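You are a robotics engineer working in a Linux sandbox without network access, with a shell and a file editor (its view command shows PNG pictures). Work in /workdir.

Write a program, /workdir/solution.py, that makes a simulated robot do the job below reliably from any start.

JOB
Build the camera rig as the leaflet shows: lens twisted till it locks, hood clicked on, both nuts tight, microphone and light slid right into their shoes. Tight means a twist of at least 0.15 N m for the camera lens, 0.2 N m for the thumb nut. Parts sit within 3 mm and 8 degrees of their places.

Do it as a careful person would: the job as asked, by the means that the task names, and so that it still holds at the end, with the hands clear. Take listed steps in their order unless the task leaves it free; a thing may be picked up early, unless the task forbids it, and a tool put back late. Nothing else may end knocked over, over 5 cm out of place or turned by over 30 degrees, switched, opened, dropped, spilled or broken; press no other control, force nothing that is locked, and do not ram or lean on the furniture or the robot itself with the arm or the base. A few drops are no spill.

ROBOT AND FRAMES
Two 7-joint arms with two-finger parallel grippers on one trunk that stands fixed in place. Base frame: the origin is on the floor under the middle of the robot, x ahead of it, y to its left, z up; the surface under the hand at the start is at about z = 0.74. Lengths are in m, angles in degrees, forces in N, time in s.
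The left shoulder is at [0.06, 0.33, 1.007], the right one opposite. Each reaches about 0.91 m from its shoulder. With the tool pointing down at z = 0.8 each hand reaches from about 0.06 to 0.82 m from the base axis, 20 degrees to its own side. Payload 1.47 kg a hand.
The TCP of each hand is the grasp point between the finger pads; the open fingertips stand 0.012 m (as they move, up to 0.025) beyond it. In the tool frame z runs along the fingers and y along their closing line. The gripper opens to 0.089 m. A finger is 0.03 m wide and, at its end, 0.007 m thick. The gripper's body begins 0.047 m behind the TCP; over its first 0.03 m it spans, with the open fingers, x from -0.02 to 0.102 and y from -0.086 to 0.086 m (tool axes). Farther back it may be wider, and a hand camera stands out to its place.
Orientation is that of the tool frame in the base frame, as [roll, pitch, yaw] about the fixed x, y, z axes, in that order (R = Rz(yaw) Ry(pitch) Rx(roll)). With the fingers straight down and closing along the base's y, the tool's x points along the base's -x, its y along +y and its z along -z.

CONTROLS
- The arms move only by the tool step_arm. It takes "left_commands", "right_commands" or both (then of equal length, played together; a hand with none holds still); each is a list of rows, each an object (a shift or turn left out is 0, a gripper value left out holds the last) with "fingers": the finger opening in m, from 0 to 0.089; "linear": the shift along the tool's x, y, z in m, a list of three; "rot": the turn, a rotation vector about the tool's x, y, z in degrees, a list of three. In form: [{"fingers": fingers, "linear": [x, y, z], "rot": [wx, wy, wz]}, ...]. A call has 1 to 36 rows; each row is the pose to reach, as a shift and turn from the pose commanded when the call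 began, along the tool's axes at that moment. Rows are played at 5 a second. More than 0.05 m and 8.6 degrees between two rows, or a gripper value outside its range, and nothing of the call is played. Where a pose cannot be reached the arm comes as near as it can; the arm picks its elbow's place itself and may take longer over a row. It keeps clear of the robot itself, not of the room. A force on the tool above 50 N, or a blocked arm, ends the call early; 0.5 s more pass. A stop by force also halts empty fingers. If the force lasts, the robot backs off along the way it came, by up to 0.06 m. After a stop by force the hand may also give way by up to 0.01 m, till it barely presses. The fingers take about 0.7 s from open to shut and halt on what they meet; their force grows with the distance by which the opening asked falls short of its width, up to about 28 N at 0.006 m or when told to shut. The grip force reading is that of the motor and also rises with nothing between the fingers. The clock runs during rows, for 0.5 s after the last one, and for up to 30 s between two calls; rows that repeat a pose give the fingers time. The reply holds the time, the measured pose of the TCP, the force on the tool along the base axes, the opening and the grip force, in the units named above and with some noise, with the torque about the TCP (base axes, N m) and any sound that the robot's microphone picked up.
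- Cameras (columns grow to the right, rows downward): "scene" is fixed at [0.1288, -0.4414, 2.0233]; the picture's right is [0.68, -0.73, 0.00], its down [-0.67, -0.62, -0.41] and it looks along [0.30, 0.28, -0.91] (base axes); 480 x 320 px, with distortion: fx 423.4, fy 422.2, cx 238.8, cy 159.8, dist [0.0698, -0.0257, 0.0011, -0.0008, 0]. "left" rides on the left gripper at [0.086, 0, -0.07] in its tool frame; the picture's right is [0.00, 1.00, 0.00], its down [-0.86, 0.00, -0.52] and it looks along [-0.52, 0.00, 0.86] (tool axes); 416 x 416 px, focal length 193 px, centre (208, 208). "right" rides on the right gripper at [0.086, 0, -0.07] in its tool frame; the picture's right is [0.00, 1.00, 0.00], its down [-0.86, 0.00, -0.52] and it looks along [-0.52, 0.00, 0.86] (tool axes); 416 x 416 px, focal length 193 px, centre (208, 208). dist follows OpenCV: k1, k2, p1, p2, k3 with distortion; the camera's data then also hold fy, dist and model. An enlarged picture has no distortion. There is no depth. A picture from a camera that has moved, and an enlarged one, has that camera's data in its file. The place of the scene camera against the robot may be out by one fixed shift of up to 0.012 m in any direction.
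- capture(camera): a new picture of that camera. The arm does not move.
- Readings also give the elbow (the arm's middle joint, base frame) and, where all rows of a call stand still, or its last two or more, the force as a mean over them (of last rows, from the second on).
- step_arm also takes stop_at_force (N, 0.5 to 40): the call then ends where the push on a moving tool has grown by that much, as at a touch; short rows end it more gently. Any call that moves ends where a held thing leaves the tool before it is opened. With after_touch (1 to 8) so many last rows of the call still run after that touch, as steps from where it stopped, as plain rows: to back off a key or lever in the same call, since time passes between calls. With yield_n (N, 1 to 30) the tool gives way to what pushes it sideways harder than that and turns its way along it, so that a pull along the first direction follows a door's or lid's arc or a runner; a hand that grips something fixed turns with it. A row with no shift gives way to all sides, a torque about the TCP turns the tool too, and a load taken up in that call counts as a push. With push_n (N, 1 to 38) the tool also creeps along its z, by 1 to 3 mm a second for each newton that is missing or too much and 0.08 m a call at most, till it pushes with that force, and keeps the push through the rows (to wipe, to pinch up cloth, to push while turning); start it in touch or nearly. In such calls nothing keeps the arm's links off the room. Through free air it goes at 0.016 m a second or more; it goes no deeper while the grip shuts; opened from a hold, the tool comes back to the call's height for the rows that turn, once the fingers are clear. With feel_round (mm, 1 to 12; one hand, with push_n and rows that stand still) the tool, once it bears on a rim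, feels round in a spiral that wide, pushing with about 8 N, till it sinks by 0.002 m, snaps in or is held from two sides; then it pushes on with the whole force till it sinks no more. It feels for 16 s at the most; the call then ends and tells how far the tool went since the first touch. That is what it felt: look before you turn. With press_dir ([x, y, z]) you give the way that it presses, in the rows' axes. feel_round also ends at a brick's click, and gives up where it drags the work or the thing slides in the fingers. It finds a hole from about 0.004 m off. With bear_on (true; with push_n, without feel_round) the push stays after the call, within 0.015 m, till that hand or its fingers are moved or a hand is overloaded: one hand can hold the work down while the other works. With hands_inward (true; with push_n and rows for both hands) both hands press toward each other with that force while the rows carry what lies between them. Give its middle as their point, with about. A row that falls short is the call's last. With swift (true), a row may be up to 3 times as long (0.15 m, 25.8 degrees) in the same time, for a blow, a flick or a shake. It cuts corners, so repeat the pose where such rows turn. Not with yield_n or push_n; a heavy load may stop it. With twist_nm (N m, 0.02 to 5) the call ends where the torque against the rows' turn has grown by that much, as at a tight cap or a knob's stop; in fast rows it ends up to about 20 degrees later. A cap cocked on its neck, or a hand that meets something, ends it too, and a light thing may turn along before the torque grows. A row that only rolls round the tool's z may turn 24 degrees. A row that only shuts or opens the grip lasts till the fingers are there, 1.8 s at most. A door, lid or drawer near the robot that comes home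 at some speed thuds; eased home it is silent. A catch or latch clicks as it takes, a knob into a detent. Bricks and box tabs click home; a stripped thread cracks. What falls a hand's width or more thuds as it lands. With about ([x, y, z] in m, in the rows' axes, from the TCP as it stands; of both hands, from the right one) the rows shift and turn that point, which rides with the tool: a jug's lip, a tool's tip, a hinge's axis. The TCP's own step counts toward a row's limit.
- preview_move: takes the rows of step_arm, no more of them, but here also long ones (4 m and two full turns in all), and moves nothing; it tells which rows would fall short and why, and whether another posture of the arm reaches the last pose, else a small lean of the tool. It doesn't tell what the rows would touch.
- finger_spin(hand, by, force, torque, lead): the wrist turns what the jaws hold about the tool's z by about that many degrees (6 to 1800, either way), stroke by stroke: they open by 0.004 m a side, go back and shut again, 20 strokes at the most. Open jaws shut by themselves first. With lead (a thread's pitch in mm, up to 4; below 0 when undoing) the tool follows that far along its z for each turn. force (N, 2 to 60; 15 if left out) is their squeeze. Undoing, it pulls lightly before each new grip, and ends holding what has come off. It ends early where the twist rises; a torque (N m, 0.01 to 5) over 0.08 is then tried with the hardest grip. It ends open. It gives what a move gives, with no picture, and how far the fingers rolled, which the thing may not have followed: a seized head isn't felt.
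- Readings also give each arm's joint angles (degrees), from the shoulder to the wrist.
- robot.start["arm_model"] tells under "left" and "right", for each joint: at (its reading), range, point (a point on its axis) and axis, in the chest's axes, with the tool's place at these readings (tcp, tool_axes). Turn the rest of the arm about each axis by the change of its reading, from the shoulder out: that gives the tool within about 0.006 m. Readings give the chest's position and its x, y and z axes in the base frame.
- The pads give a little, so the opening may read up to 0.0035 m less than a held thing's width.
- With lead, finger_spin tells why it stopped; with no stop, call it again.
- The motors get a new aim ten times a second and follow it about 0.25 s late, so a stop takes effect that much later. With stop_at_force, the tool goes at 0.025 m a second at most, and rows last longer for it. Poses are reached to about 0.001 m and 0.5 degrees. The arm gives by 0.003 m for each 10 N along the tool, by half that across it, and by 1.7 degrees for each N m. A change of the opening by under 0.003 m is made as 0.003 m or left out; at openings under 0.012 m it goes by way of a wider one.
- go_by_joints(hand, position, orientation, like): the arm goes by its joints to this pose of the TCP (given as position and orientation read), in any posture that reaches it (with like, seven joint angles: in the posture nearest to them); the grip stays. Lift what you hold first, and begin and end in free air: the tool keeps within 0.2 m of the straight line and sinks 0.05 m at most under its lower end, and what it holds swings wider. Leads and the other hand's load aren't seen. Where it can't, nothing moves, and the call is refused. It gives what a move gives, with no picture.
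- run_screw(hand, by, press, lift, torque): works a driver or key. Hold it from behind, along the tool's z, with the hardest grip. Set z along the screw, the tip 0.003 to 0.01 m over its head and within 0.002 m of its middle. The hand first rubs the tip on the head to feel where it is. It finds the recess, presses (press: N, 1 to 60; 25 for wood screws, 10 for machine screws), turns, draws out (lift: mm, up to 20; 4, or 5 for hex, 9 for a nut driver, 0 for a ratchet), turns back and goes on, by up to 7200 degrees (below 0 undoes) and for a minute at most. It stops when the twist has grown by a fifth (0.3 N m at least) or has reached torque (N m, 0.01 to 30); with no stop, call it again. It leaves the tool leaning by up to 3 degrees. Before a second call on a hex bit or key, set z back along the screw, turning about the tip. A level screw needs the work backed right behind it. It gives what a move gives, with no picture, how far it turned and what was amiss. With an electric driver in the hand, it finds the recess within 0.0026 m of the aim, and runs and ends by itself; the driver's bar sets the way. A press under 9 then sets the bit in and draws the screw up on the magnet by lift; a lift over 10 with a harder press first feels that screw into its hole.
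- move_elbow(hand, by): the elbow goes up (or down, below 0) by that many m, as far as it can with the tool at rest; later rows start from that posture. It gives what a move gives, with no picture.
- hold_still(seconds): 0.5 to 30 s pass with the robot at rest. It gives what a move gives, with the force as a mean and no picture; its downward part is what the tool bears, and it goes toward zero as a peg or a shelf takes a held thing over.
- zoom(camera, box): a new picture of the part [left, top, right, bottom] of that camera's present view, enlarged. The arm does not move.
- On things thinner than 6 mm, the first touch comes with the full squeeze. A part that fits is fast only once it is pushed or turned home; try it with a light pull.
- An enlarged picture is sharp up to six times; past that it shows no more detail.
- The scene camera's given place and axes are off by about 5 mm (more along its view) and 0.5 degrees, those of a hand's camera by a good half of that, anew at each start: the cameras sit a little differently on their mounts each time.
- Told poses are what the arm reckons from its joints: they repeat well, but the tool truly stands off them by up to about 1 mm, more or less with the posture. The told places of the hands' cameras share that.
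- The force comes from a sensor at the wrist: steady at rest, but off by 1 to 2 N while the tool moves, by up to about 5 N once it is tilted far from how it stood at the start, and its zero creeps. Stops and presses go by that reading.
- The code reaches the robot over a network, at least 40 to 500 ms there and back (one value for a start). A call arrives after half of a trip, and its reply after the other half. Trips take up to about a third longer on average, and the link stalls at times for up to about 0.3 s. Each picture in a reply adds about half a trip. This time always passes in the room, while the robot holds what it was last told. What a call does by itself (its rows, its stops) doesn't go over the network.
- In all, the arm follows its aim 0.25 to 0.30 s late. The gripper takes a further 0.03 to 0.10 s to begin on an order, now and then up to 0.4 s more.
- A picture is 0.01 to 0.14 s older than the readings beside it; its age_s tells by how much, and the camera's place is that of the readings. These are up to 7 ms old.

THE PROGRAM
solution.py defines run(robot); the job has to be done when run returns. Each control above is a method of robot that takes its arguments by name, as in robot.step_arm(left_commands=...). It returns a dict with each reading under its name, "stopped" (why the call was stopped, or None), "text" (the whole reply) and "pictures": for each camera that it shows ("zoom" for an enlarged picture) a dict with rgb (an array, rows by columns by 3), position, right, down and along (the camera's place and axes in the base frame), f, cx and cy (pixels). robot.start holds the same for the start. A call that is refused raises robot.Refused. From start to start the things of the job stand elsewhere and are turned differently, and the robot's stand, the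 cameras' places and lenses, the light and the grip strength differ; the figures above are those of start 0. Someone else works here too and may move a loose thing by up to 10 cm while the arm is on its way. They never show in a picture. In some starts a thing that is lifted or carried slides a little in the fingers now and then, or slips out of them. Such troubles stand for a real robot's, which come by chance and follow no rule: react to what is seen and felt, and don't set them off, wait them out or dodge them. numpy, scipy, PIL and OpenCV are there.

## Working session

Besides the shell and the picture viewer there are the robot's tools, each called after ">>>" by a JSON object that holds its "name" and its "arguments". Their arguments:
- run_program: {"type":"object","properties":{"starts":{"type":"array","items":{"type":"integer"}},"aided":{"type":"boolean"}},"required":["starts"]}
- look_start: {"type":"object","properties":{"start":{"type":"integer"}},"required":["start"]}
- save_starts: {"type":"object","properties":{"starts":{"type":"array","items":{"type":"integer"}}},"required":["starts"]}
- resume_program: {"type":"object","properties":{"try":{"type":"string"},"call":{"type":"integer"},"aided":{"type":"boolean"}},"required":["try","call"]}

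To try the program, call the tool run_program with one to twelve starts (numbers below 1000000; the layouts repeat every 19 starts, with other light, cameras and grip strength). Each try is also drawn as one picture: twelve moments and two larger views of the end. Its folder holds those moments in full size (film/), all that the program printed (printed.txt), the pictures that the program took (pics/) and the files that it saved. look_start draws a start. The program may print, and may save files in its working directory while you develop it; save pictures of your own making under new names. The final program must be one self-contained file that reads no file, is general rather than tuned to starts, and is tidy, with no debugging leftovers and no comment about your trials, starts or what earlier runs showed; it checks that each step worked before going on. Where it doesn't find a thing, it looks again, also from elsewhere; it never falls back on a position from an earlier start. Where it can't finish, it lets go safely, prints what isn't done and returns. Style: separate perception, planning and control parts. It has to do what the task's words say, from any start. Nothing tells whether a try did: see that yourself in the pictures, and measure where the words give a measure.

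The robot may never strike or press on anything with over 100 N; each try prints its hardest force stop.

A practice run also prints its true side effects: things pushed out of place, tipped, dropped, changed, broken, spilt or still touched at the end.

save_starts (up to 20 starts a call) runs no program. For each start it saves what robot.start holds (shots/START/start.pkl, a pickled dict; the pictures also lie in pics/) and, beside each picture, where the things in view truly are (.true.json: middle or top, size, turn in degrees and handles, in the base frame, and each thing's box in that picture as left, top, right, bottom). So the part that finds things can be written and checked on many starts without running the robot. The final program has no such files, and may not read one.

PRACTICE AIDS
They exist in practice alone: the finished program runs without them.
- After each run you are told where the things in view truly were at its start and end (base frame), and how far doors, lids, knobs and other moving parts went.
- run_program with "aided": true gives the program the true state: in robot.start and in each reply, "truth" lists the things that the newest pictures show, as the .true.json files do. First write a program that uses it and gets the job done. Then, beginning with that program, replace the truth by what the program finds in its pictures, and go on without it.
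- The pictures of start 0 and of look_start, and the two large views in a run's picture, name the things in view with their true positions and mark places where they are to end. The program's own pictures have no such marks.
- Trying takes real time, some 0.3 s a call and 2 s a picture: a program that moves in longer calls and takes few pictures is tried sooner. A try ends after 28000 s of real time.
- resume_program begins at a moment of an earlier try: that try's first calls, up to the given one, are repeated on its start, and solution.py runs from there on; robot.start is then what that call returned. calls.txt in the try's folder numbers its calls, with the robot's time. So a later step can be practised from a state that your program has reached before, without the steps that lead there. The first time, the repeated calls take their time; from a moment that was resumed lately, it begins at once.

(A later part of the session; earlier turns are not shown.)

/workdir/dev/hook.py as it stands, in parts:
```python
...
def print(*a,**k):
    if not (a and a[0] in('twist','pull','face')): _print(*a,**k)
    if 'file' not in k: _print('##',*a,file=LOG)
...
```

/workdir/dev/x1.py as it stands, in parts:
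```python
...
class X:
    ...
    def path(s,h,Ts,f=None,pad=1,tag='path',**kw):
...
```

```bash
cd /workdir && cat src/80_job.py
```

```text
# ======================================================================================
# Control: joining parts
# ======================================================================================

class Fitter(Handler):
    """Joins a part to the rig, in one of the ways that the leaflet shows, and checks the joint."""

    LENS_TWIST, NUT_TWIST = 0.28, 0.35
    SPIRAL = [(0.62 * MM * np.sqrt(k) * np.cos(2.4 * k), 0.62 * MM * np.sqrt(k) * np.sin(2.4 * k)) for k in (0, *range(2, 36))]
    CAMERA_HOLDS = tuple(Pinch((x, 19, 22), EZ, 44, (14, 8)) for x in (-45, 45))

    def __init__(self, robot):
        super().__init__(robot)
        self.watching = False
        self.asides = itertools.cycle((0, 0, 0.0012, 0, -0.0012))

    # ---- lining up

    def views_of(self, thing, hand):
        """Pictures of a part and its seat by the hand at work, and by the other one if it is watching."""
        area = np.vstack([thing.surroundings(), apply(thing.goal(), thing.kind.cloud), thing.host.cloud()])
        views = [self.eyes.look(h, area) for h in ((hand, hand.other) if self.watching else (hand,))]
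        if not self.eyes.locate_rig(views):
            self.world.base.lose()
            raise Trouble("the base does not show where it was")
        return views

    def sight(self, thing):
        """Measures a held part and the rig in the same pictures."""
        self.check_load(thing.carrier)
        if not self.eyes.locate_held(self.views_of(thing, thing.carrier), thing):
            raise Trouble(f"the {thing.name} does not show in the fingers")

    def sight_seated(self, thing, hand):
        """Measures a part that was left on the rig; one that has not entered its host counts as loose."""
        if not self.eyes.locate_seated(self.views_of(thing, hand), thing):
            thing.lose()
            raise Trouble(f"the {thing.name} does not show in its place")
        if not thing.has_entered():
            thing.put(thing.pose)
            raise Trouble(f"the {thing.name} is not in its place")

    def post_watch(self, thing, busy):
        """Brings the free hand's camera to a place from which it sees the work from another side."""
        reach = self.planner.lookout(thing.carrier.other, thing, busy)
        if reach:
            self.enter(reach, 1, alone=False)
        self.watching = reach is not None

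    def retake(self, thing):
        """Takes hold of a part whose joint is not finished; gives the hand's reach."""
        reach = self.planner.regrasp(thing)
        if not reach:
            raise Trouble(f"the {thing.name} can't be taken where it is")
        self.enter(reach, 1)
        self.sight_seated(thing, reach.hand)
        where = thing.pose @ reach.twin
        self.arms.glide(reach.hand, [where @ reach.grasp.tool @ shift(z=-back) for back in (0.085, 0.04)], stride=0.01)
        self.close_in(reach.hand, where @ reach.grasp.tool)
        self.grip(thing, reach.hand, reach.grasp)
        thing.take(reach.hand, where)
        return reach

    @contextlib.contextmanager
    def lined_up(self, thing):
        """Brings a part just before its seat, or takes it where it is if it has entered that already.

        Gives the hand and its poses for moves in the seat's frame. After trouble, the hand takes the part
        back the way it came, or leaves it there if it is caught.
        """
        site, fresh, self.watching = rig_site(thing), not thing.fitted, False
        place = self.bring(thing, site) if fresh else self.retake(thing)
        hand, way = place.hand, site.way

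        def tool(move):
            return thing.goal() @ move @ place.twin @ inverse(thing.local)

        if fresh:
            self.carry(place, [tool(move) for move in way])
            self.post_watch(thing, [tool(way[1]), tool(way[-1]), tool(way[-1]) @ shift(z=-0.06), place.poses[0]])
            self.sight(thing)
            self.arms.glide(hand, [tool(way[0])], stride=0.01)
        free = hand.force
        try:
            if fresh:
                self.arms.touch(hand, tool(way[1]), 4)
                self.sight(thing)
                self.arms.settle(hand, tool(way[1]))
            yield hand, tool
        except FAULTS as trouble:
            if thing.carrier is not hand:
                self.withdraw(hand)
            elif any(self.arms.touch(hand, tool(move), 4) for move in way[1::-1]) and thing.has_entered():
                self.arms.relax(hand, free)
                self.let_go(thing, hand, thing.host)
            elif isinstance(trouble, WrongEnd):
                thing.put(thing.pose @ thing.kind.end_over, hand)
            raise
        self.confirm(thing, hand)

    @contextlib.contextmanager
    def steadied(self, hand, thing, pinches, busy):
        """Has a hand hold a fitted part still while the other hand works at the busy poses."""
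        reach = self.planner.steadying(hand, thing, pinches, busy)
        if not reach:
            raise Trouble(f"the {thing.name} can't be held still")
        self.enter(reach, 1, alone=False)
        self.close_in(hand, reach.poses[-1])
        self.grip(thing, hand, reach.grasp)
        self.watching = True
        try:
            yield
        finally:
            self.watching = False
            self.withdraw(hand)
            self.rise(hand)

    # ---- pushing and checking

    def slide_home(self, thing, hand, target, force=5):
        """Moves a part straight into a loose seat till it bears there; on the rim, it feels for the way in."""
        direction, free = -thing.goal()[:3, :3] @ unit(thing.entry), hand.force
        for search in (3, 3, 5, None):
            short = (target - hand.pose)[:3, 3] @ direction
            touched = self.arms.touch(hand, moved(hand.aim, (max(short, 0) + 0.007) * direction), force)
            self.check_load(hand)
            short = (target - hand.pose)[:3, 3] @ direction
            if -0.004 < short < 0.002 and (touched or (free - hand.force) @ direction > 1.5):
                return
            if short < 0 or not search:
                break
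            self.arms.press(hand, direction, 8, feel_round=search)
            self.arms.relax(hand, free)
        raise Trouble(f"the {thing.name} did not go into its place")

    def taps(self, thing, hand, tool, start, enough, force):
        """Eases a part in where a firm push would shift the rig: after each tap on the rim it tries beside that.

        Yields whenever the part seems to be in: near enough its seat, or clearly deeper than on the rim.
        """
        outside, tried, step = tool(shift(z=start)), [], 0.0022
        if thing.has_entered():
            yield
        for aside in self.SPIRAL:
            if tried and tried[-1][0] - tried[0][0] > step:
                aside = tried.pop(0)[1]
            self.arms.glide(hand, [outside], stride=0.003)
            self.arms.settle(hand, tool(shift(*aside, start)))
            outside = hand.aim
            self.arms.touch(hand, moved(outside, -0.014 * thing.goal()[:3, 2]), force, 0.001)
            self.check_load(hand)
            level = thing.misfit()[0]
            if level < enough or tried and level < tried[-1][0] - step:
                yield
            else:
                tried = sorted(tried + [(level, aside)])
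        raise Trouble(f"the {thing.name} did not go into its place")

    def shove(self, hand, direction, free, limit, step, steps):
        """Pushes step by step, giving way sideways, till a catch is heard or the push reaches a limit."""
        catches = self.arms.catches
        for _ in range(steps):
            load = hand.force - free
            if self.arms.catches > catches or -load @ direction > limit:
                break
            self.arms.nudge(hand, step * direction + 0.2 * MM * (load - (load @ direction) * direction))

    def holds_fast(self, hand, direction, free):
        """Tries a joint with a light pull."""
        start = hand.aim
        for _ in range(3):
            self.arms.nudge(hand, 0.002 * direction)
            if (free - hand.force) @ direction > 2:
                self.arms.nudge(hand, (start - hand.aim)[:3, 3])
                return True
        return False

    def confirm(self, thing, hand):
        """Checks in pictures that a part sits in its place."""
        self.sight_seated(thing, hand)
        if not thing.is_home():
            raise Trouble(f"the {thing.name} is not all the way in")
        thing.local, thing.done = thing.seat, True

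    # ---- the kinds of joint

    def drop_in(self, thing):
        """Lowers a part into its brackets or over the posts."""
        with self.lined_up(thing) as (hand, tool):
            free = hand.force
            self.slide_home(thing, hand, tool(np.eye(4)))
            self.arms.relax(hand, free * (1, 1, 0))
            self.let_go(thing, hand, thing.host)

    def twist_on(self, lens):
        """Pushes the lens into the mount and turns it clockwise, stroke by stroke, till it is tight."""
        with self.lined_up(lens) as (hand, tool):
            free = hand.force
            for _ in self.taps(lens, hand, tool, 0.008, 0.0022, 2.5):
                centre, axis = lens.pose[:3, 3], lens.pose[:3, 2]
                self.shove(hand, -axis, free, 1.0, 0.0007, 2)
                start = hand.aim
                if self.twist(hand, centre, axis) or self.holds_fast(hand, axis, free):
                    break
            lens.put(lens.goal(), lens.host)
            for _ in range(5):
                self.arms.set_fingers(hand, lens.width + 0.01)
                self.arms.glide(hand, [start], sweep=5)
                self.grip(lens, hand, grasps_of(lens.kind)[0])
                if self.twist(hand, centre, axis):
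                    return self.let_go(lens, hand, lens.host)
            raise Trouble("the lens did not lock")

    def twist(self, hand, centre, axis):
        """One clockwise stroke about an axis, slow where the torque rises; tells whether it came tight."""
        def turn_by(degrees):
            self.arms.play(hand, [turn_about(centre, axis, -degrees) @ hand.aim] * 4)
            return hand.moment(centre, axis)

        slack = turn_by(0)
        stroke = [turn_about(centre, axis, -degrees) @ hand.aim for degrees in range(2, 41, 2)]
        if not self.arms.play(hand, stroke + stroke[-1:] * 2, twist_nm=0.15):
            return False
        return any(turn_by(1.5) - slack > self.LENS_TWIST for _ in range(10))

    def click_on(self, hood):
        """Pushes the hood onto the lens till it clicks, while the other hand holds the camera."""
        with self.lined_up(hood) as (hand, tool):
            with self.steadied(hand.other, self.world.things["camera"], self.CAMERA_HOLDS, [tool(np.eye(4))]):
                if not hood.has_entered():
                    self.sight(hood)
                    self.arms.settle(hand, tool(shift(z=0.009)))
                free, inward, catches = hand.force, -hood.goal()[:3, 2], self.arms.catches
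                self.slide_home(hood, hand, tool(shift(z=0.001)))
                if self.arms.catches == catches:
                    self.shove(hand, inward, free, 32, 0.003, 9)
                self.arms.relax(hand, free)
                if self.arms.catches == catches and not self.holds_fast(hand, -inward, free):
                    raise WrongEnd("the hood does not click with this end")
                self.let_go(hood, hand, hood.host)

    def screw_on(self, nut):
        """Sets a nut on its post's thread and spins it down tight."""
        with self.lined_up(nut) as (hand, tool):
            free = hand.force
            next(self.taps(nut, hand, tool, 0.016, 0.0085, 4))
            self.arms.relax(hand, free, 1.2)
            if nut.misfit()[0] < 0.004 and not self.holds_fast(hand, EZ, free):
                raise WrongEnd(f"the {nut.name} does not take the thread with this end")
            nut.put(nut.goal(), nut.host)
            if not any(self.arms.spin(hand, 900, self.NUT_TWIST, 1.15) for _ in range(5)):
                raise Trouble(f"the {nut.name} did not come tight")
            self.back_off(hand)

    def slide_in(self, thing):
        """Sets a foot on the bar, toe first, and slides it along that into its shoe, up to the stop.

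        It is let go even if it sticks: standing by itself sets it straight for the next try.
        """
        with self.lined_up(thing) as (hand, tool):
            free, along = hand.force, thing.goal()[:3, 1]
            if not thing.has_entered():
                start = shift(next(self.asides), -0.0235, 0) @ turn_about((0, 0.01, 0), EX, -1)
                self.arms.settle(hand, tool(raised(start, 0.004)))
                if not self.arms.touch(hand, tool(raised(start, -0.005)), 2, 0.002):
                    raise Trouble(f"the {thing.name} did not meet the bar")
                self.arms.nudge(hand, -0.0006 * EZ)
            self.arms.touch(hand, moved(hand.aim, (thing.misfit()[0] + 0.0055) * along), 5, 0.002)
            self.shove(hand, along, free, 4.5, 0.0015, 16)
            self.arms.relax(hand, free)
            self.check_load(hand)
            self.let_go(thing, hand, thing.host)

    def slot_in(self, thing):
        """Lays the filter against the light's face and slides it down that into the slot."""
        with self.lined_up(thing) as (hand, tool):
            if not thing.has_entered():
                self.arms.touch(hand, tool(shift(0, -0.003, 0.0375)), 4, 0.002)
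                self.arms.touch(hand, tool(shift(0, 0.002, 0.0375)), 1.5, 0.001)
            self.slide_home(thing, hand, tool(np.eye(4)), 4)
            self.let_go(thing, hand, thing.host)


# ======================================================================================
# The job
# ======================================================================================

class Builder(Fitter):
    """Works through the leaflet; after trouble it goes on with the first step that is not done."""

    TRIES = 7

    def __init__(self, robot):
        super().__init__(robot)
        self.base_site, self.way_made, self.failures = None, False, collections.Counter()
        self.leaflet = [(self.world.things[name], join) for name, join in [
            ("battery", self.drop_in), ("camera", self.drop_in), ("lens", self.twist_on), ("hood", self.click_on),
            ("left grip", self.drop_in), ("right grip", self.drop_in), ("bar", self.drop_in),
            ("left nut", self.screw_on), ("right nut", self.screw_on),
            ("microphone", self.slide_in), ("light", self.slide_in), ("filter", self.slot_in)]]

    def next_step(self):
        """The thing to deal with next and how; None when all parts are on."""
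        base = self.world.base
        if self.base_site:
            return base, self.place_base
        if self.world.things["camera"].done and not self.way_made:
            return base, self.make_way
        return next(((thing, join) for thing, join in self.leaflet if not thing.done), None)

    def place_base(self, base):
        """Brings the base to where the arms can build on it; it is lifted only to be turned."""
        distance, angle = difference(base.pose, self.base_site.seat)
        if distance > 0.008 and not base.carrier:
            self.slide_to(base, table_site(moved(base.pose, (self.base_site.seat - base.pose)[:3, 3])))
        if angle > 20 or base.carrier:
            self.set_down(base, self.base_site)
        self.base_site = None

    def make_way(self, _):
        """Sets aside the parts that would hinder the work, or that the growing rig would hem in."""
        for listing in (self.planner.in_the_way, self.planner.hemmed_in):
            for thing in listing():
                any(self.attempt(thing, self.set_aside) for _ in range(2))
        self.way_made = True

    def attempt(self, thing, step):
        """Tries a step once, with the hands free of other things; tells whether it worked."""
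        try:
            for load in map(self.world.load, self.world.hands):
                if load and (load is not thing or self.failures[thing] % 3 == 2):
                    self.set_aside(load)
            for needed in (self.world.base, thing):
                self.find(needed)
            step(thing)
            return True
        except FAULTS as trouble:
            print(f"{thing.name}: {trouble}")
            self.recover()
            return False

    def recover(self):
        """Gets the hands into free air after trouble, and shuns the pose at which it came."""
        if self.last_reach:
            self.planner.shunned.append((self.last_reach.hand, self.last_reach.poses[-1]))
        for hand in self.world.hands:
            with contextlib.suppress(Trouble):
                self.check_load(hand)
            with contextlib.suppress(Trouble):
                if not self.world.load(hand) and hand.pose[2, 3] < GATE_Z - 0.1:
                    self.withdraw(hand)
                self.rise(hand)

    def build(self):
        self.survey()
        self.base_site = self.planner.base_site()
        while step := self.next_step() or self.inspect():
            self.work(*step)

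    def inspect(self):
        """Looks the finished rig over; gives the step that has to be done again, if any."""
        self.eyes.review(self.scan(self.world.base.middle()))
        self.failures.update(thing for thing, _ in self.leaflet if not thing.done)
        return self.next_step()

    def work(self, thing, step):
        """Tries a step. A lost thing is only looked for, as the search may show that an earlier step came undone."""
        self.world.pair_up()
        if self.failures[thing] >= self.TRIES:
            raise Trouble(f"giving up on the {thing.name}")
        done = [part for part, _ in self.leaflet if part.done]
        if not self.attempt(thing, step if thing.known and self.world.base.known else self.find):
            self.failures[thing] += 1
        self.failures.update(part for part in done if not part.done)

    def leave(self):
        """Sets down what is still held and takes the hands away."""
        for hand, way in itertools.product(self.world.hands, (self.set_aside, self.set_aside, self.put_down)):
            try:
                if self.world.load(hand):
                    way(self.world.load(hand))
            except FAULTS:
                self.recover()
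        for hand in self.world.hands:
            with contextlib.suppress(Trouble):
                self.make_room(hand)


def run(robot):
    builder = Builder(robot)
    try:
        builder.build()
    except FAULTS as trouble:
        print(trouble)
    builder.leave()
    undone = [thing.name for thing, _ in builder.leaflet if not thing.done]
    print("Not done: " + ", ".join(undone) if undone else "The rig is built.")
```

```bash
cd /workdir && cat > /tmp/sheet.py <<'E'
import sys,glob,cv2,numpy as np,os
d,out,lo,hi=sys.argv[1],sys.argv[2],int(sys.argv[3]),int(sys.argv[4])
fs=[f for f in sorted(glob.glob(d+'/pics/*.png')) if lo<=int(os.path.basename(f).split('_')[0])<=hi]
S=int(sys.argv[5]) if len(sys.argv)>5 else 300
ims=[]
for f in fs:
    im=cv2.resize(cv2.imread(f),(S,S)); im=(255*(im/255.)**0.7).astype(np.uint8); cv2.putText(im,os.path.basename(f)[:-4],(3,14),0,0.5,(0,255,255),1); ims.append(im)
n=1500//S
while len(ims)%n: ims.append(np.zeros_like(ims[0]))
cv2.imwrite(out,np.vstack([np.hstack(ims[i:i+n]) for i in range(0,len(ims),n)]))
print(len(fs))
E
ls runs/062_start241/pics/*.png | xargs -n1 basename | tr '\n' ' ' | cut -c700-; echo; ls runs/062_start247/pics/*.png | tail -8 | xargs -n1 basename| tr '\n' ' '; python3 /tmp/sheet.py runs/062_start241 /tmp/a.png 220 320;  python3 /tmp/sheet.py runs/062_start241 /tmp/b.png 321 900; cut -c1-60 runs/062_start241/calls.txt | sed -n 260,353p | tr '\n' ';'; cat src/70_handle.py
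```

```text
3_zoom.png 224_zoom.png 231_zoom.png 233_zoom.png 237_zoom.png 243_zoom.png 244_zoom.png 247_zoom.png 248_zoom.png 253_zoom.png 260_zoom.png 261_zoom.png 264_zoom.png 265_zoom.png 275_zoom.png 276_zoom.png 305_zoom.png 311_zoom.png 313_zoom.png 317_zoom.png 322_zoom.png 323_zoom.png 326_zoom.png 327_zoom.png 335_zoom.png 336_zoom.png 341_zoom.png 344_zoom.png 348_zoom.png 353_zoom.png 354_zoom.png 357_zoom.png 358_zoom.png 366_zoom.png 367_zoom.png 372_zoom.png 374_zoom.png 379_zoom.png 380_zoom.png 386_zoom.png 387_zoom.png 390_zoom.png 391_zoom.png 392_zoom.png 394_zoom.png 

617_zoom.png 625_zoom.png 626_zoom.png 631_zoom.png 633_zoom.png 637_zoom.png 639_zoom.png 641_zoom.png 20
25
260 521.5 s step_arm;261 523.0 s step_arm;262 525.1 s step_arm;263 526.2 s step_arm;264 528.5 s step_arm;265 528.7 s zoom;266 534.7 s go_by_joints;267 537.7 s step_arm;268 543.6 s go_by_joints;269 546.3 s step_arm;270 546.5 s zoom;271 548.9 s step_arm;272 549.1 s zoom;273 551.8 s step_arm;274 552.9 s step_arm;275 554.6 s step_arm;276 554.8 s zoom;277 555.1 s preview_move;278 558.5 s step_arm;279 562.0 s go_by_joints;280 563.7 s step_arm;281 563.8 s zoom;282 564.1 s zoom;283 569.0 s step_arm;284 571.3 s step_arm;285 571.5 s zoom;286 571.7 s zoom;287 576.5 s step_arm;288 577.5 s step_arm;289 578.6 s step_arm;290 584.7 s step_arm;291 585.9 s step_arm;292 588.0 s step_arm;293 588.3 s zoom;294 588.6 s zoom;295 598.2 s step_arm;296 601.5 s go_by_joints;297 603.2 s go_by_joints;298 606.4 s step_arm;299 606.6 s zoom;300 609.1 s step_arm;301 609.3 s zoom;302 612.1 s step_arm;303 613.4 s step_arm;304 615.1 s step_arm;305 615.2 s zoom;306 615.6 s preview_move;307 620.1 s step_arm;308 623.2 s go_by_joints;309 624.9 s step_arm;310 625.1 s zoom;311 625.3 s zoom;312 630.6 s step_arm;313 632.9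 s step_arm;314 633.0 s zoom;315 633.3 s zoom;316 638.3 s step_arm;317 640.4 s step_arm;318 648.9 s step_arm;319 650.3 s step_arm;320 651.4 s step_arm;321 653.5 s step_arm;322 653.7 s zoom;323 653.9 s zoom;324 666.5 s go_by_joints;325 669.1 s step_arm;326 671.8 s go_by_joints;327 674.9 s step_arm;328 675.0 s zoom;329 677.8 s step_arm;330 677.9 s zoom;331 681.1 s step_arm;332 683.0 s step_arm;333 685.5 s step_arm;334 685.6 s zoom;335 686.1 s zoom;336 686.5 s preview_move;337 690.4 s step_arm;338 691.5 s step_arm;339 694.4 s go_by_joints;340 696.1 s step_arm;341 696.3 s zoom;342 696.5 s zoom;343 710.4 s step_arm;344 712.5 s step_arm;345 712.6 s zoom;346 721.1 s zoom;347 723.1 s zoom;348 731.3 s zoom;349 748.6 s step_arm;350 750.3 s step_arm;351 753.9 s go_by_joints;352 756.7 s go_by_joints;

# ======================================================================================
# Control: looking for things, taking them and carrying them
# ======================================================================================

class Handler:
    """Moves the hands about and brings things from where they lie to where they are wanted."""

    def __init__(self, robot):
        self.world = World()
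        self.arms = Arms(robot, self.world.hands)
        self.eyes = Eyes(robot, self.world)
        self.planner = Planner(self.world, robot.start)
        self.last_reach = None

    # ---- moving about

    def rise(self, hand):
        """Lifts a hand from where it is into free air, as far as its posture lets it."""
        if hand.pose[2, 3] < GATE_Z - 0.01:
            clear = raised(hand.aim, np.clip(0.86 - hand.aim[2, 3], 0.01, 0.09))
            self.arms.follow(hand, [clear, self.planner.gate(hand, clear)], stride=0.02)
            if hand.pose[2, 3] < GATE_Z - 0.1:
                clear = self.planner.eased(hand)
                self.arms.follow(hand, [clear, self.planner.gate(hand, clear)], stride=0.02)
            self.check_load(hand)

    def back_off(self, hand, distance=0.06):
        self.arms.glide(hand, [hand.aim @ shift(z=-distance)], stride=0.012)

    def withdraw(self, hand):
        """Opens an unladen hand a little and draws it back from whatever it is at."""
        self.arms.set_fingers(hand, min(hand.gap + 0.01, WIDEST))
        self.back_off(hand)

    def travel(self, reach):
        """Takes a hand to the gate of a reach, by way of its home or a middle posture where need be."""
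        hand = reach.hand
        self.rise(hand)
        if np.abs(hand.joints - reach.joints).max() < 8 and difference(hand.aim, reach.poses[0])[0] < MM:
            return
        for route in self.planner.routes(reach):
            try:
                for tool, joints in route:
                    self.arms.swing(hand, tool, joints)
            except Refusal:
                continue
            return self.check_load(hand)
        raise Trouble(f"there is no free way for the {hand.name} arm")

    def park(self, hand):
        self.travel(self.planner.homes[hand])

    def make_room(self, hand):
        """Sends the other hand home; where this one is in its way, it goes home first."""
        try:
            self.park(hand.other)
        except Trouble:
            self.park(hand)
            self.park(hand.other)

    def enter(self, reach, count, alone=True):
        """Takes a hand to the gate of a reach and on through so many of its poses."""
        hand, self.last_reach = reach.hand, reach
        if alone:
            self.make_room(hand)
        self.travel(reach)
        self.arms.glide(hand, reach.poses[:count + 1], stride=0.02, fingers=None if self.world.load(hand) else reach.gap)

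    def carry(self, reach, inward):
        """Takes a laden hand to the first of some poses: low over the things if it can, else by the reach's gate."""
        hand, self.last_reach = reach.hand, reach
        self.make_room(hand)
        ways = self.planner.low_ways(hand, inward[0])
        way = next((way for way in ways if self.arms.can_follow(hand, way + inward[1:])), None)
        if not way:
            self.travel(reach)
        self.arms.glide(hand, way or inward[:1], stride=0.02)
        self.check_load(hand)

    def check_load(self, hand):
        thing = self.world.load(hand)
        if thing and hand.gap < 0.5 * thing.width:
            thing.lose()
            raise Trouble(f"the {thing.name} slipped out of the fingers")

    # ---- looking for things

    def scan(self, near=None):
        """Views of the table from above by the free hands: all of it, or enlarged ones of the part near a point."""
        views = []
        area = None if near is None else (*near[:2], TABLE_Z + 0.03) + 0.15 * np.vstack([np.eye(3)[:2], -np.eye(3)[:2]])
        for hand in self.world.hands:
            for reach in self.planner.stations(hand, near) if not self.world.load(hand) else ():
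                self.make_room(hand)
                self.travel(reach)
                if hand.gap < WIDEST - 0.005:
                    self.arms.set_fingers(hand, WIDEST)
                views.append(self.eyes.look(hand, area))
        return views

    def calibrate(self):
        base, views = self.world.base, []
        for hand in self.world.hands[::-1]:
            self.make_room(hand)
            for reach in self.planner.calibration_tour(hand):
                self.travel(reach)
                views.append(self.eyes.look(hand, base.cloud()))
        return self.eyes.calibrate(views)

    def survey(self):
        """Finds all the parts and the room round them, and measures the hands' cameras on the base."""
        world = self.world
        for _ in range(3):
            views = self.scan()
            self.eyes.search(Chart(views), [world.base], 0.15, 1)
            if world.base.known and self.calibrate():
                break
            world.base.lose()
        else:
            raise Trouble("the base was not found")
        chart = Chart(views)
        self.eyes.search(chart, world.lost(), 0.2, 1)
        for thing in world.lost():
            with contextlib.suppress(Trouble):
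                self.find(thing)
        world.clutter, world.bare = chart.room(world.known())

    def find(self, thing):
        """Looks for a lost thing near its last place, then all over the table."""
        for near, least in ((thing.last_seen, 0.33), (None, 0.3), (thing.last_seen, 0.2)):
            if not thing.known:
                views = self.scan(near)
                self.eyes.review(views)
                self.eyes.search(Chart(views, self.world.known()), self.world.lost(), least)
        if not thing.known:
            raise Trouble(f"the {thing.name} was not found")

    # ---- taking and passing

    def grip(self, thing, hand, grasp):
        """Shuts the fingers on a thing and checks that it is between them."""
        self.arms.set_fingers(hand, 0)
        if abs(hand.gap - grasp.width) > min(0.005, 0.6 * grasp.width):
            self.arms.set_fingers(hand, grasp.opening(0.016))
            self.back_off(hand)
            raise Trouble(f"the fingers did not close on the {thing.name} as expected")

    def close_in(self, hand, tool):
        """The last stretch to a grasp; it ends at a touch."""
        self.arms.touch(hand, tool, 6, 0.005)
        if difference(hand.pose, tool)[0] > 0.004:
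            self.back_off(hand, 0.05)
            raise Trouble("a finger touched something on its way in")

    def take_hold(self, thing, reach):
        """Grips a loose thing, measuring it twice on the way."""
        hand, planned = reach.hand, thing.pose
        self.enter(reach, 1)
        for back in (0.04, 0):
            if not self.eyes.locate([self.eyes.look(hand, thing.surroundings())], thing):
                thing.lose()
                raise Trouble(f"the {thing.name} is not where it was")
            tool = thing.pose @ inverse(planned) @ reach.poses[-1]
            if not self.planner.still_fits(reach, tool):
                raise Trouble(f"the {thing.name} lies otherwise than planned")
            if back:
                self.arms.glide(hand, [tool @ shift(z=-0.085), tool @ shift(z=-back)], stride=0.01)
        self.close_in(hand, tool)
        self.grip(thing, hand, reach.grasp)
        if thing.shape is thing.kind.with_holder:
            self.world.clutter = np.vstack([self.world.clutter, thing.cloud()[thing.cloud()[:, 2] < TABLE_Z + 0.02]])
        thing.take(hand, tool @ inverse(reach.grasp.tool))

    def pick(self, thing, reach):
        self.take_hold(thing, reach)
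        self.arms.glide(reach.hand, [raised(reach.hand.aim, 0.03)], stride=0.008)
        self.check_load(reach.hand)

    def inspect_held(self, thing, needed=True):
        """Measures how a thing lies in its hand."""
        hand = thing.carrier
        if not self.eyes.locate_held([self.eyes.look(hand, thing.surroundings())], thing) and needed:
            raise Trouble(f"the {thing.name} does not show in the fingers")

    def hand_over(self, thing, give, take):
        giver, taker = give.hand, take.hand
        self.carry(give, give.poses[-1:])
        self.inspect_held(thing)
        self.enter(take, 1, alone=False)
        views = [self.eyes.look(hand, thing.surroundings()) for hand in (taker, giver)]
        seen = self.eyes.locate_held(views, thing)
        tool = thing.pose @ take.grasp.tool
        if not seen or clearance(tool, take.gap, gripper_cloud(giver.pose, giver.gap), False) < -0.002:
            raise Trouble(f"the {thing.name} does not lie right for the other hand")
        self.arms.glide(taker, [tool @ shift(z=-0.1), tool @ shift(z=-0.045)], stride=0.012)
        self.close_in(taker, tool)
        self.grip(thing, taker, take.grasp)
        self.arms.set_fingers(giver, give.gap)
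        thing.take(taker, tool @ inverse(take.grasp.tool))
        self.back_off(giver, 0.12)

    def bring(self, thing, site, plan=None):
        """Gets a thing into a hand that can take it to a site; gives that hand's reach."""
        for _ in range(6):
            if not thing.carrier and not plan:
                thing.ground()
            plan = plan or self.planner.transfer(thing, site)
            if not plan:
                self.clear_way(thing, site)
                continue
            (pick, meeting, place), plan = plan, None
            if pick:
                self.pick(thing, pick)
            if meeting:
                self.hand_over(thing, *meeting)
            self.inspect_held(thing, site.exact)
            if np.all(np.less(difference(inverse(thing.local), place.grasp.tool), (0.008, 12))):
                return place
        raise Trouble(f"there is no way to bring the {thing.name} to its place")

    # ---- setting down

    def let_go(self, thing, hand, host=None):
        self.arms.set_fingers(hand, min(thing.width + self.planner.RELEASE_ROOM, WIDEST))
        thing.put(thing.goal() if host else thing.pose, host)
        self.back_off(hand)

    def leave_at(self, thing, hand, where):
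        """Lets go of a thing on the table and checks that it stays."""
        self.let_go(thing, hand)
        thing.put(where)
        if not self.eyes.locate([self.eyes.look(hand, thing.surroundings())], thing):
            thing.lose()
            raise Trouble(f"the {thing.name} did not stay where it was set down")

    def set_down(self, thing, site, plan=None):
        """Stands a thing on the table, lowering it till the table bears it.

        Where the arm can't make up for the thing's swinging in the fingers, the table rights it.
        """
        place = self.bring(thing, site, plan)
        hand = place.hand
        tools = site.tools(Grasp(inverse(thing.local), thing.width), place.twin)
        if not self.planner.postures(hand, tools):
            tools = place.poses[1:]
        self.carry(place, tools)
        weight = max(-hand.force[2], 0)
        for _ in range(3):
            self.arms.touch(hand, raised(tools[-1], -0.006), weight + 3)
            self.check_load(hand)
            if hand.pose[2, 3] < tools[-1][2, 3] + 0.004:
                break
        self.leave_at(thing, hand, site.seat @ place.twin)

    def slide_to(self, thing, site):
        """Slides a loose thing a short way over the table."""
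        plan = self.planner.direct(thing, self.planner.holds(thing), site)
        if not plan:
            raise Trouble(f"the {thing.name} can't be taken where it is")
        self.take_hold(thing, plan[0])
        hand, free = thing.carrier, thing.carrier.force
        self.arms.touch(hand, moved(hand.aim, (site.seat - thing.pose)[:3, 3] * (1.1, 1.1, 0)), 20, 0.002)
        self.arms.relax(hand, free)
        self.leave_at(thing, hand, thing.pose)

    def put_down(self, thing):
        """Lowers a held thing onto free table in the attitude that it has, and lets go."""
        hand = thing.carrier
        self.rise(hand)
        for spot in self.planner.spots(thing)[:1]:
            self.arms.glide(hand, [moved(hand.aim, (*spot - thing.middle()[:2], 0))])
        self.arms.touch(hand, raised(hand.aim, TABLE_Z - 0.005 - thing.cloud()[:, 2].min()), 6, 0.005)
        self.let_go(thing, hand)
        thing.lose()

    def clear_way(self, thing, site):
        """Sets aside what keeps a thing from a site, or else the thing itself, so as to take it another way."""
        blockers = self.planner.blockers(thing, site)
        if not blockers or thing.carrier:
            self.set_aside(thing, None if blockers else site)
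        for blocker in blockers:
            self.set_aside(blocker)

    def set_aside(self, thing, onward=None):
        """Moves a thing to a free spot, as upright as may be; best to one from which it can go on to a site."""
        found = onward and self.planner.stopover(thing, onward) or self.planner.stopover(thing)
        if found:
            self.set_down(thing, *found)
        elif thing.carrier:
            raise Trouble(f"there is no place to set the {thing.name} down")
        else:
            self.drag_out(thing)

    def drag_out(self, thing):
        """Presses on a thing that lies too close to others to be taken, and draws it away from them."""
        found = self.planner.dragging(thing)
        if not found:
            raise Trouble(f"the {thing.name} can't be taken where it is")
        reach, step = found
        self.enter(reach, 2)
        if self.arms.touch(reach.hand, raised(reach.hand.aim, -0.012), 4, 0.002):
            self.arms.nudge(reach.hand, -0.002 * EZ)
            self.arms.touch(reach.hand, moved(reach.hand.aim, step), 10)
        thing.lose()
        self.arms.glide(reach.hand, [raised(reach.hand.aim, 0.008)])
        self.back_off(reach.hand)
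        self.find(thing)
```

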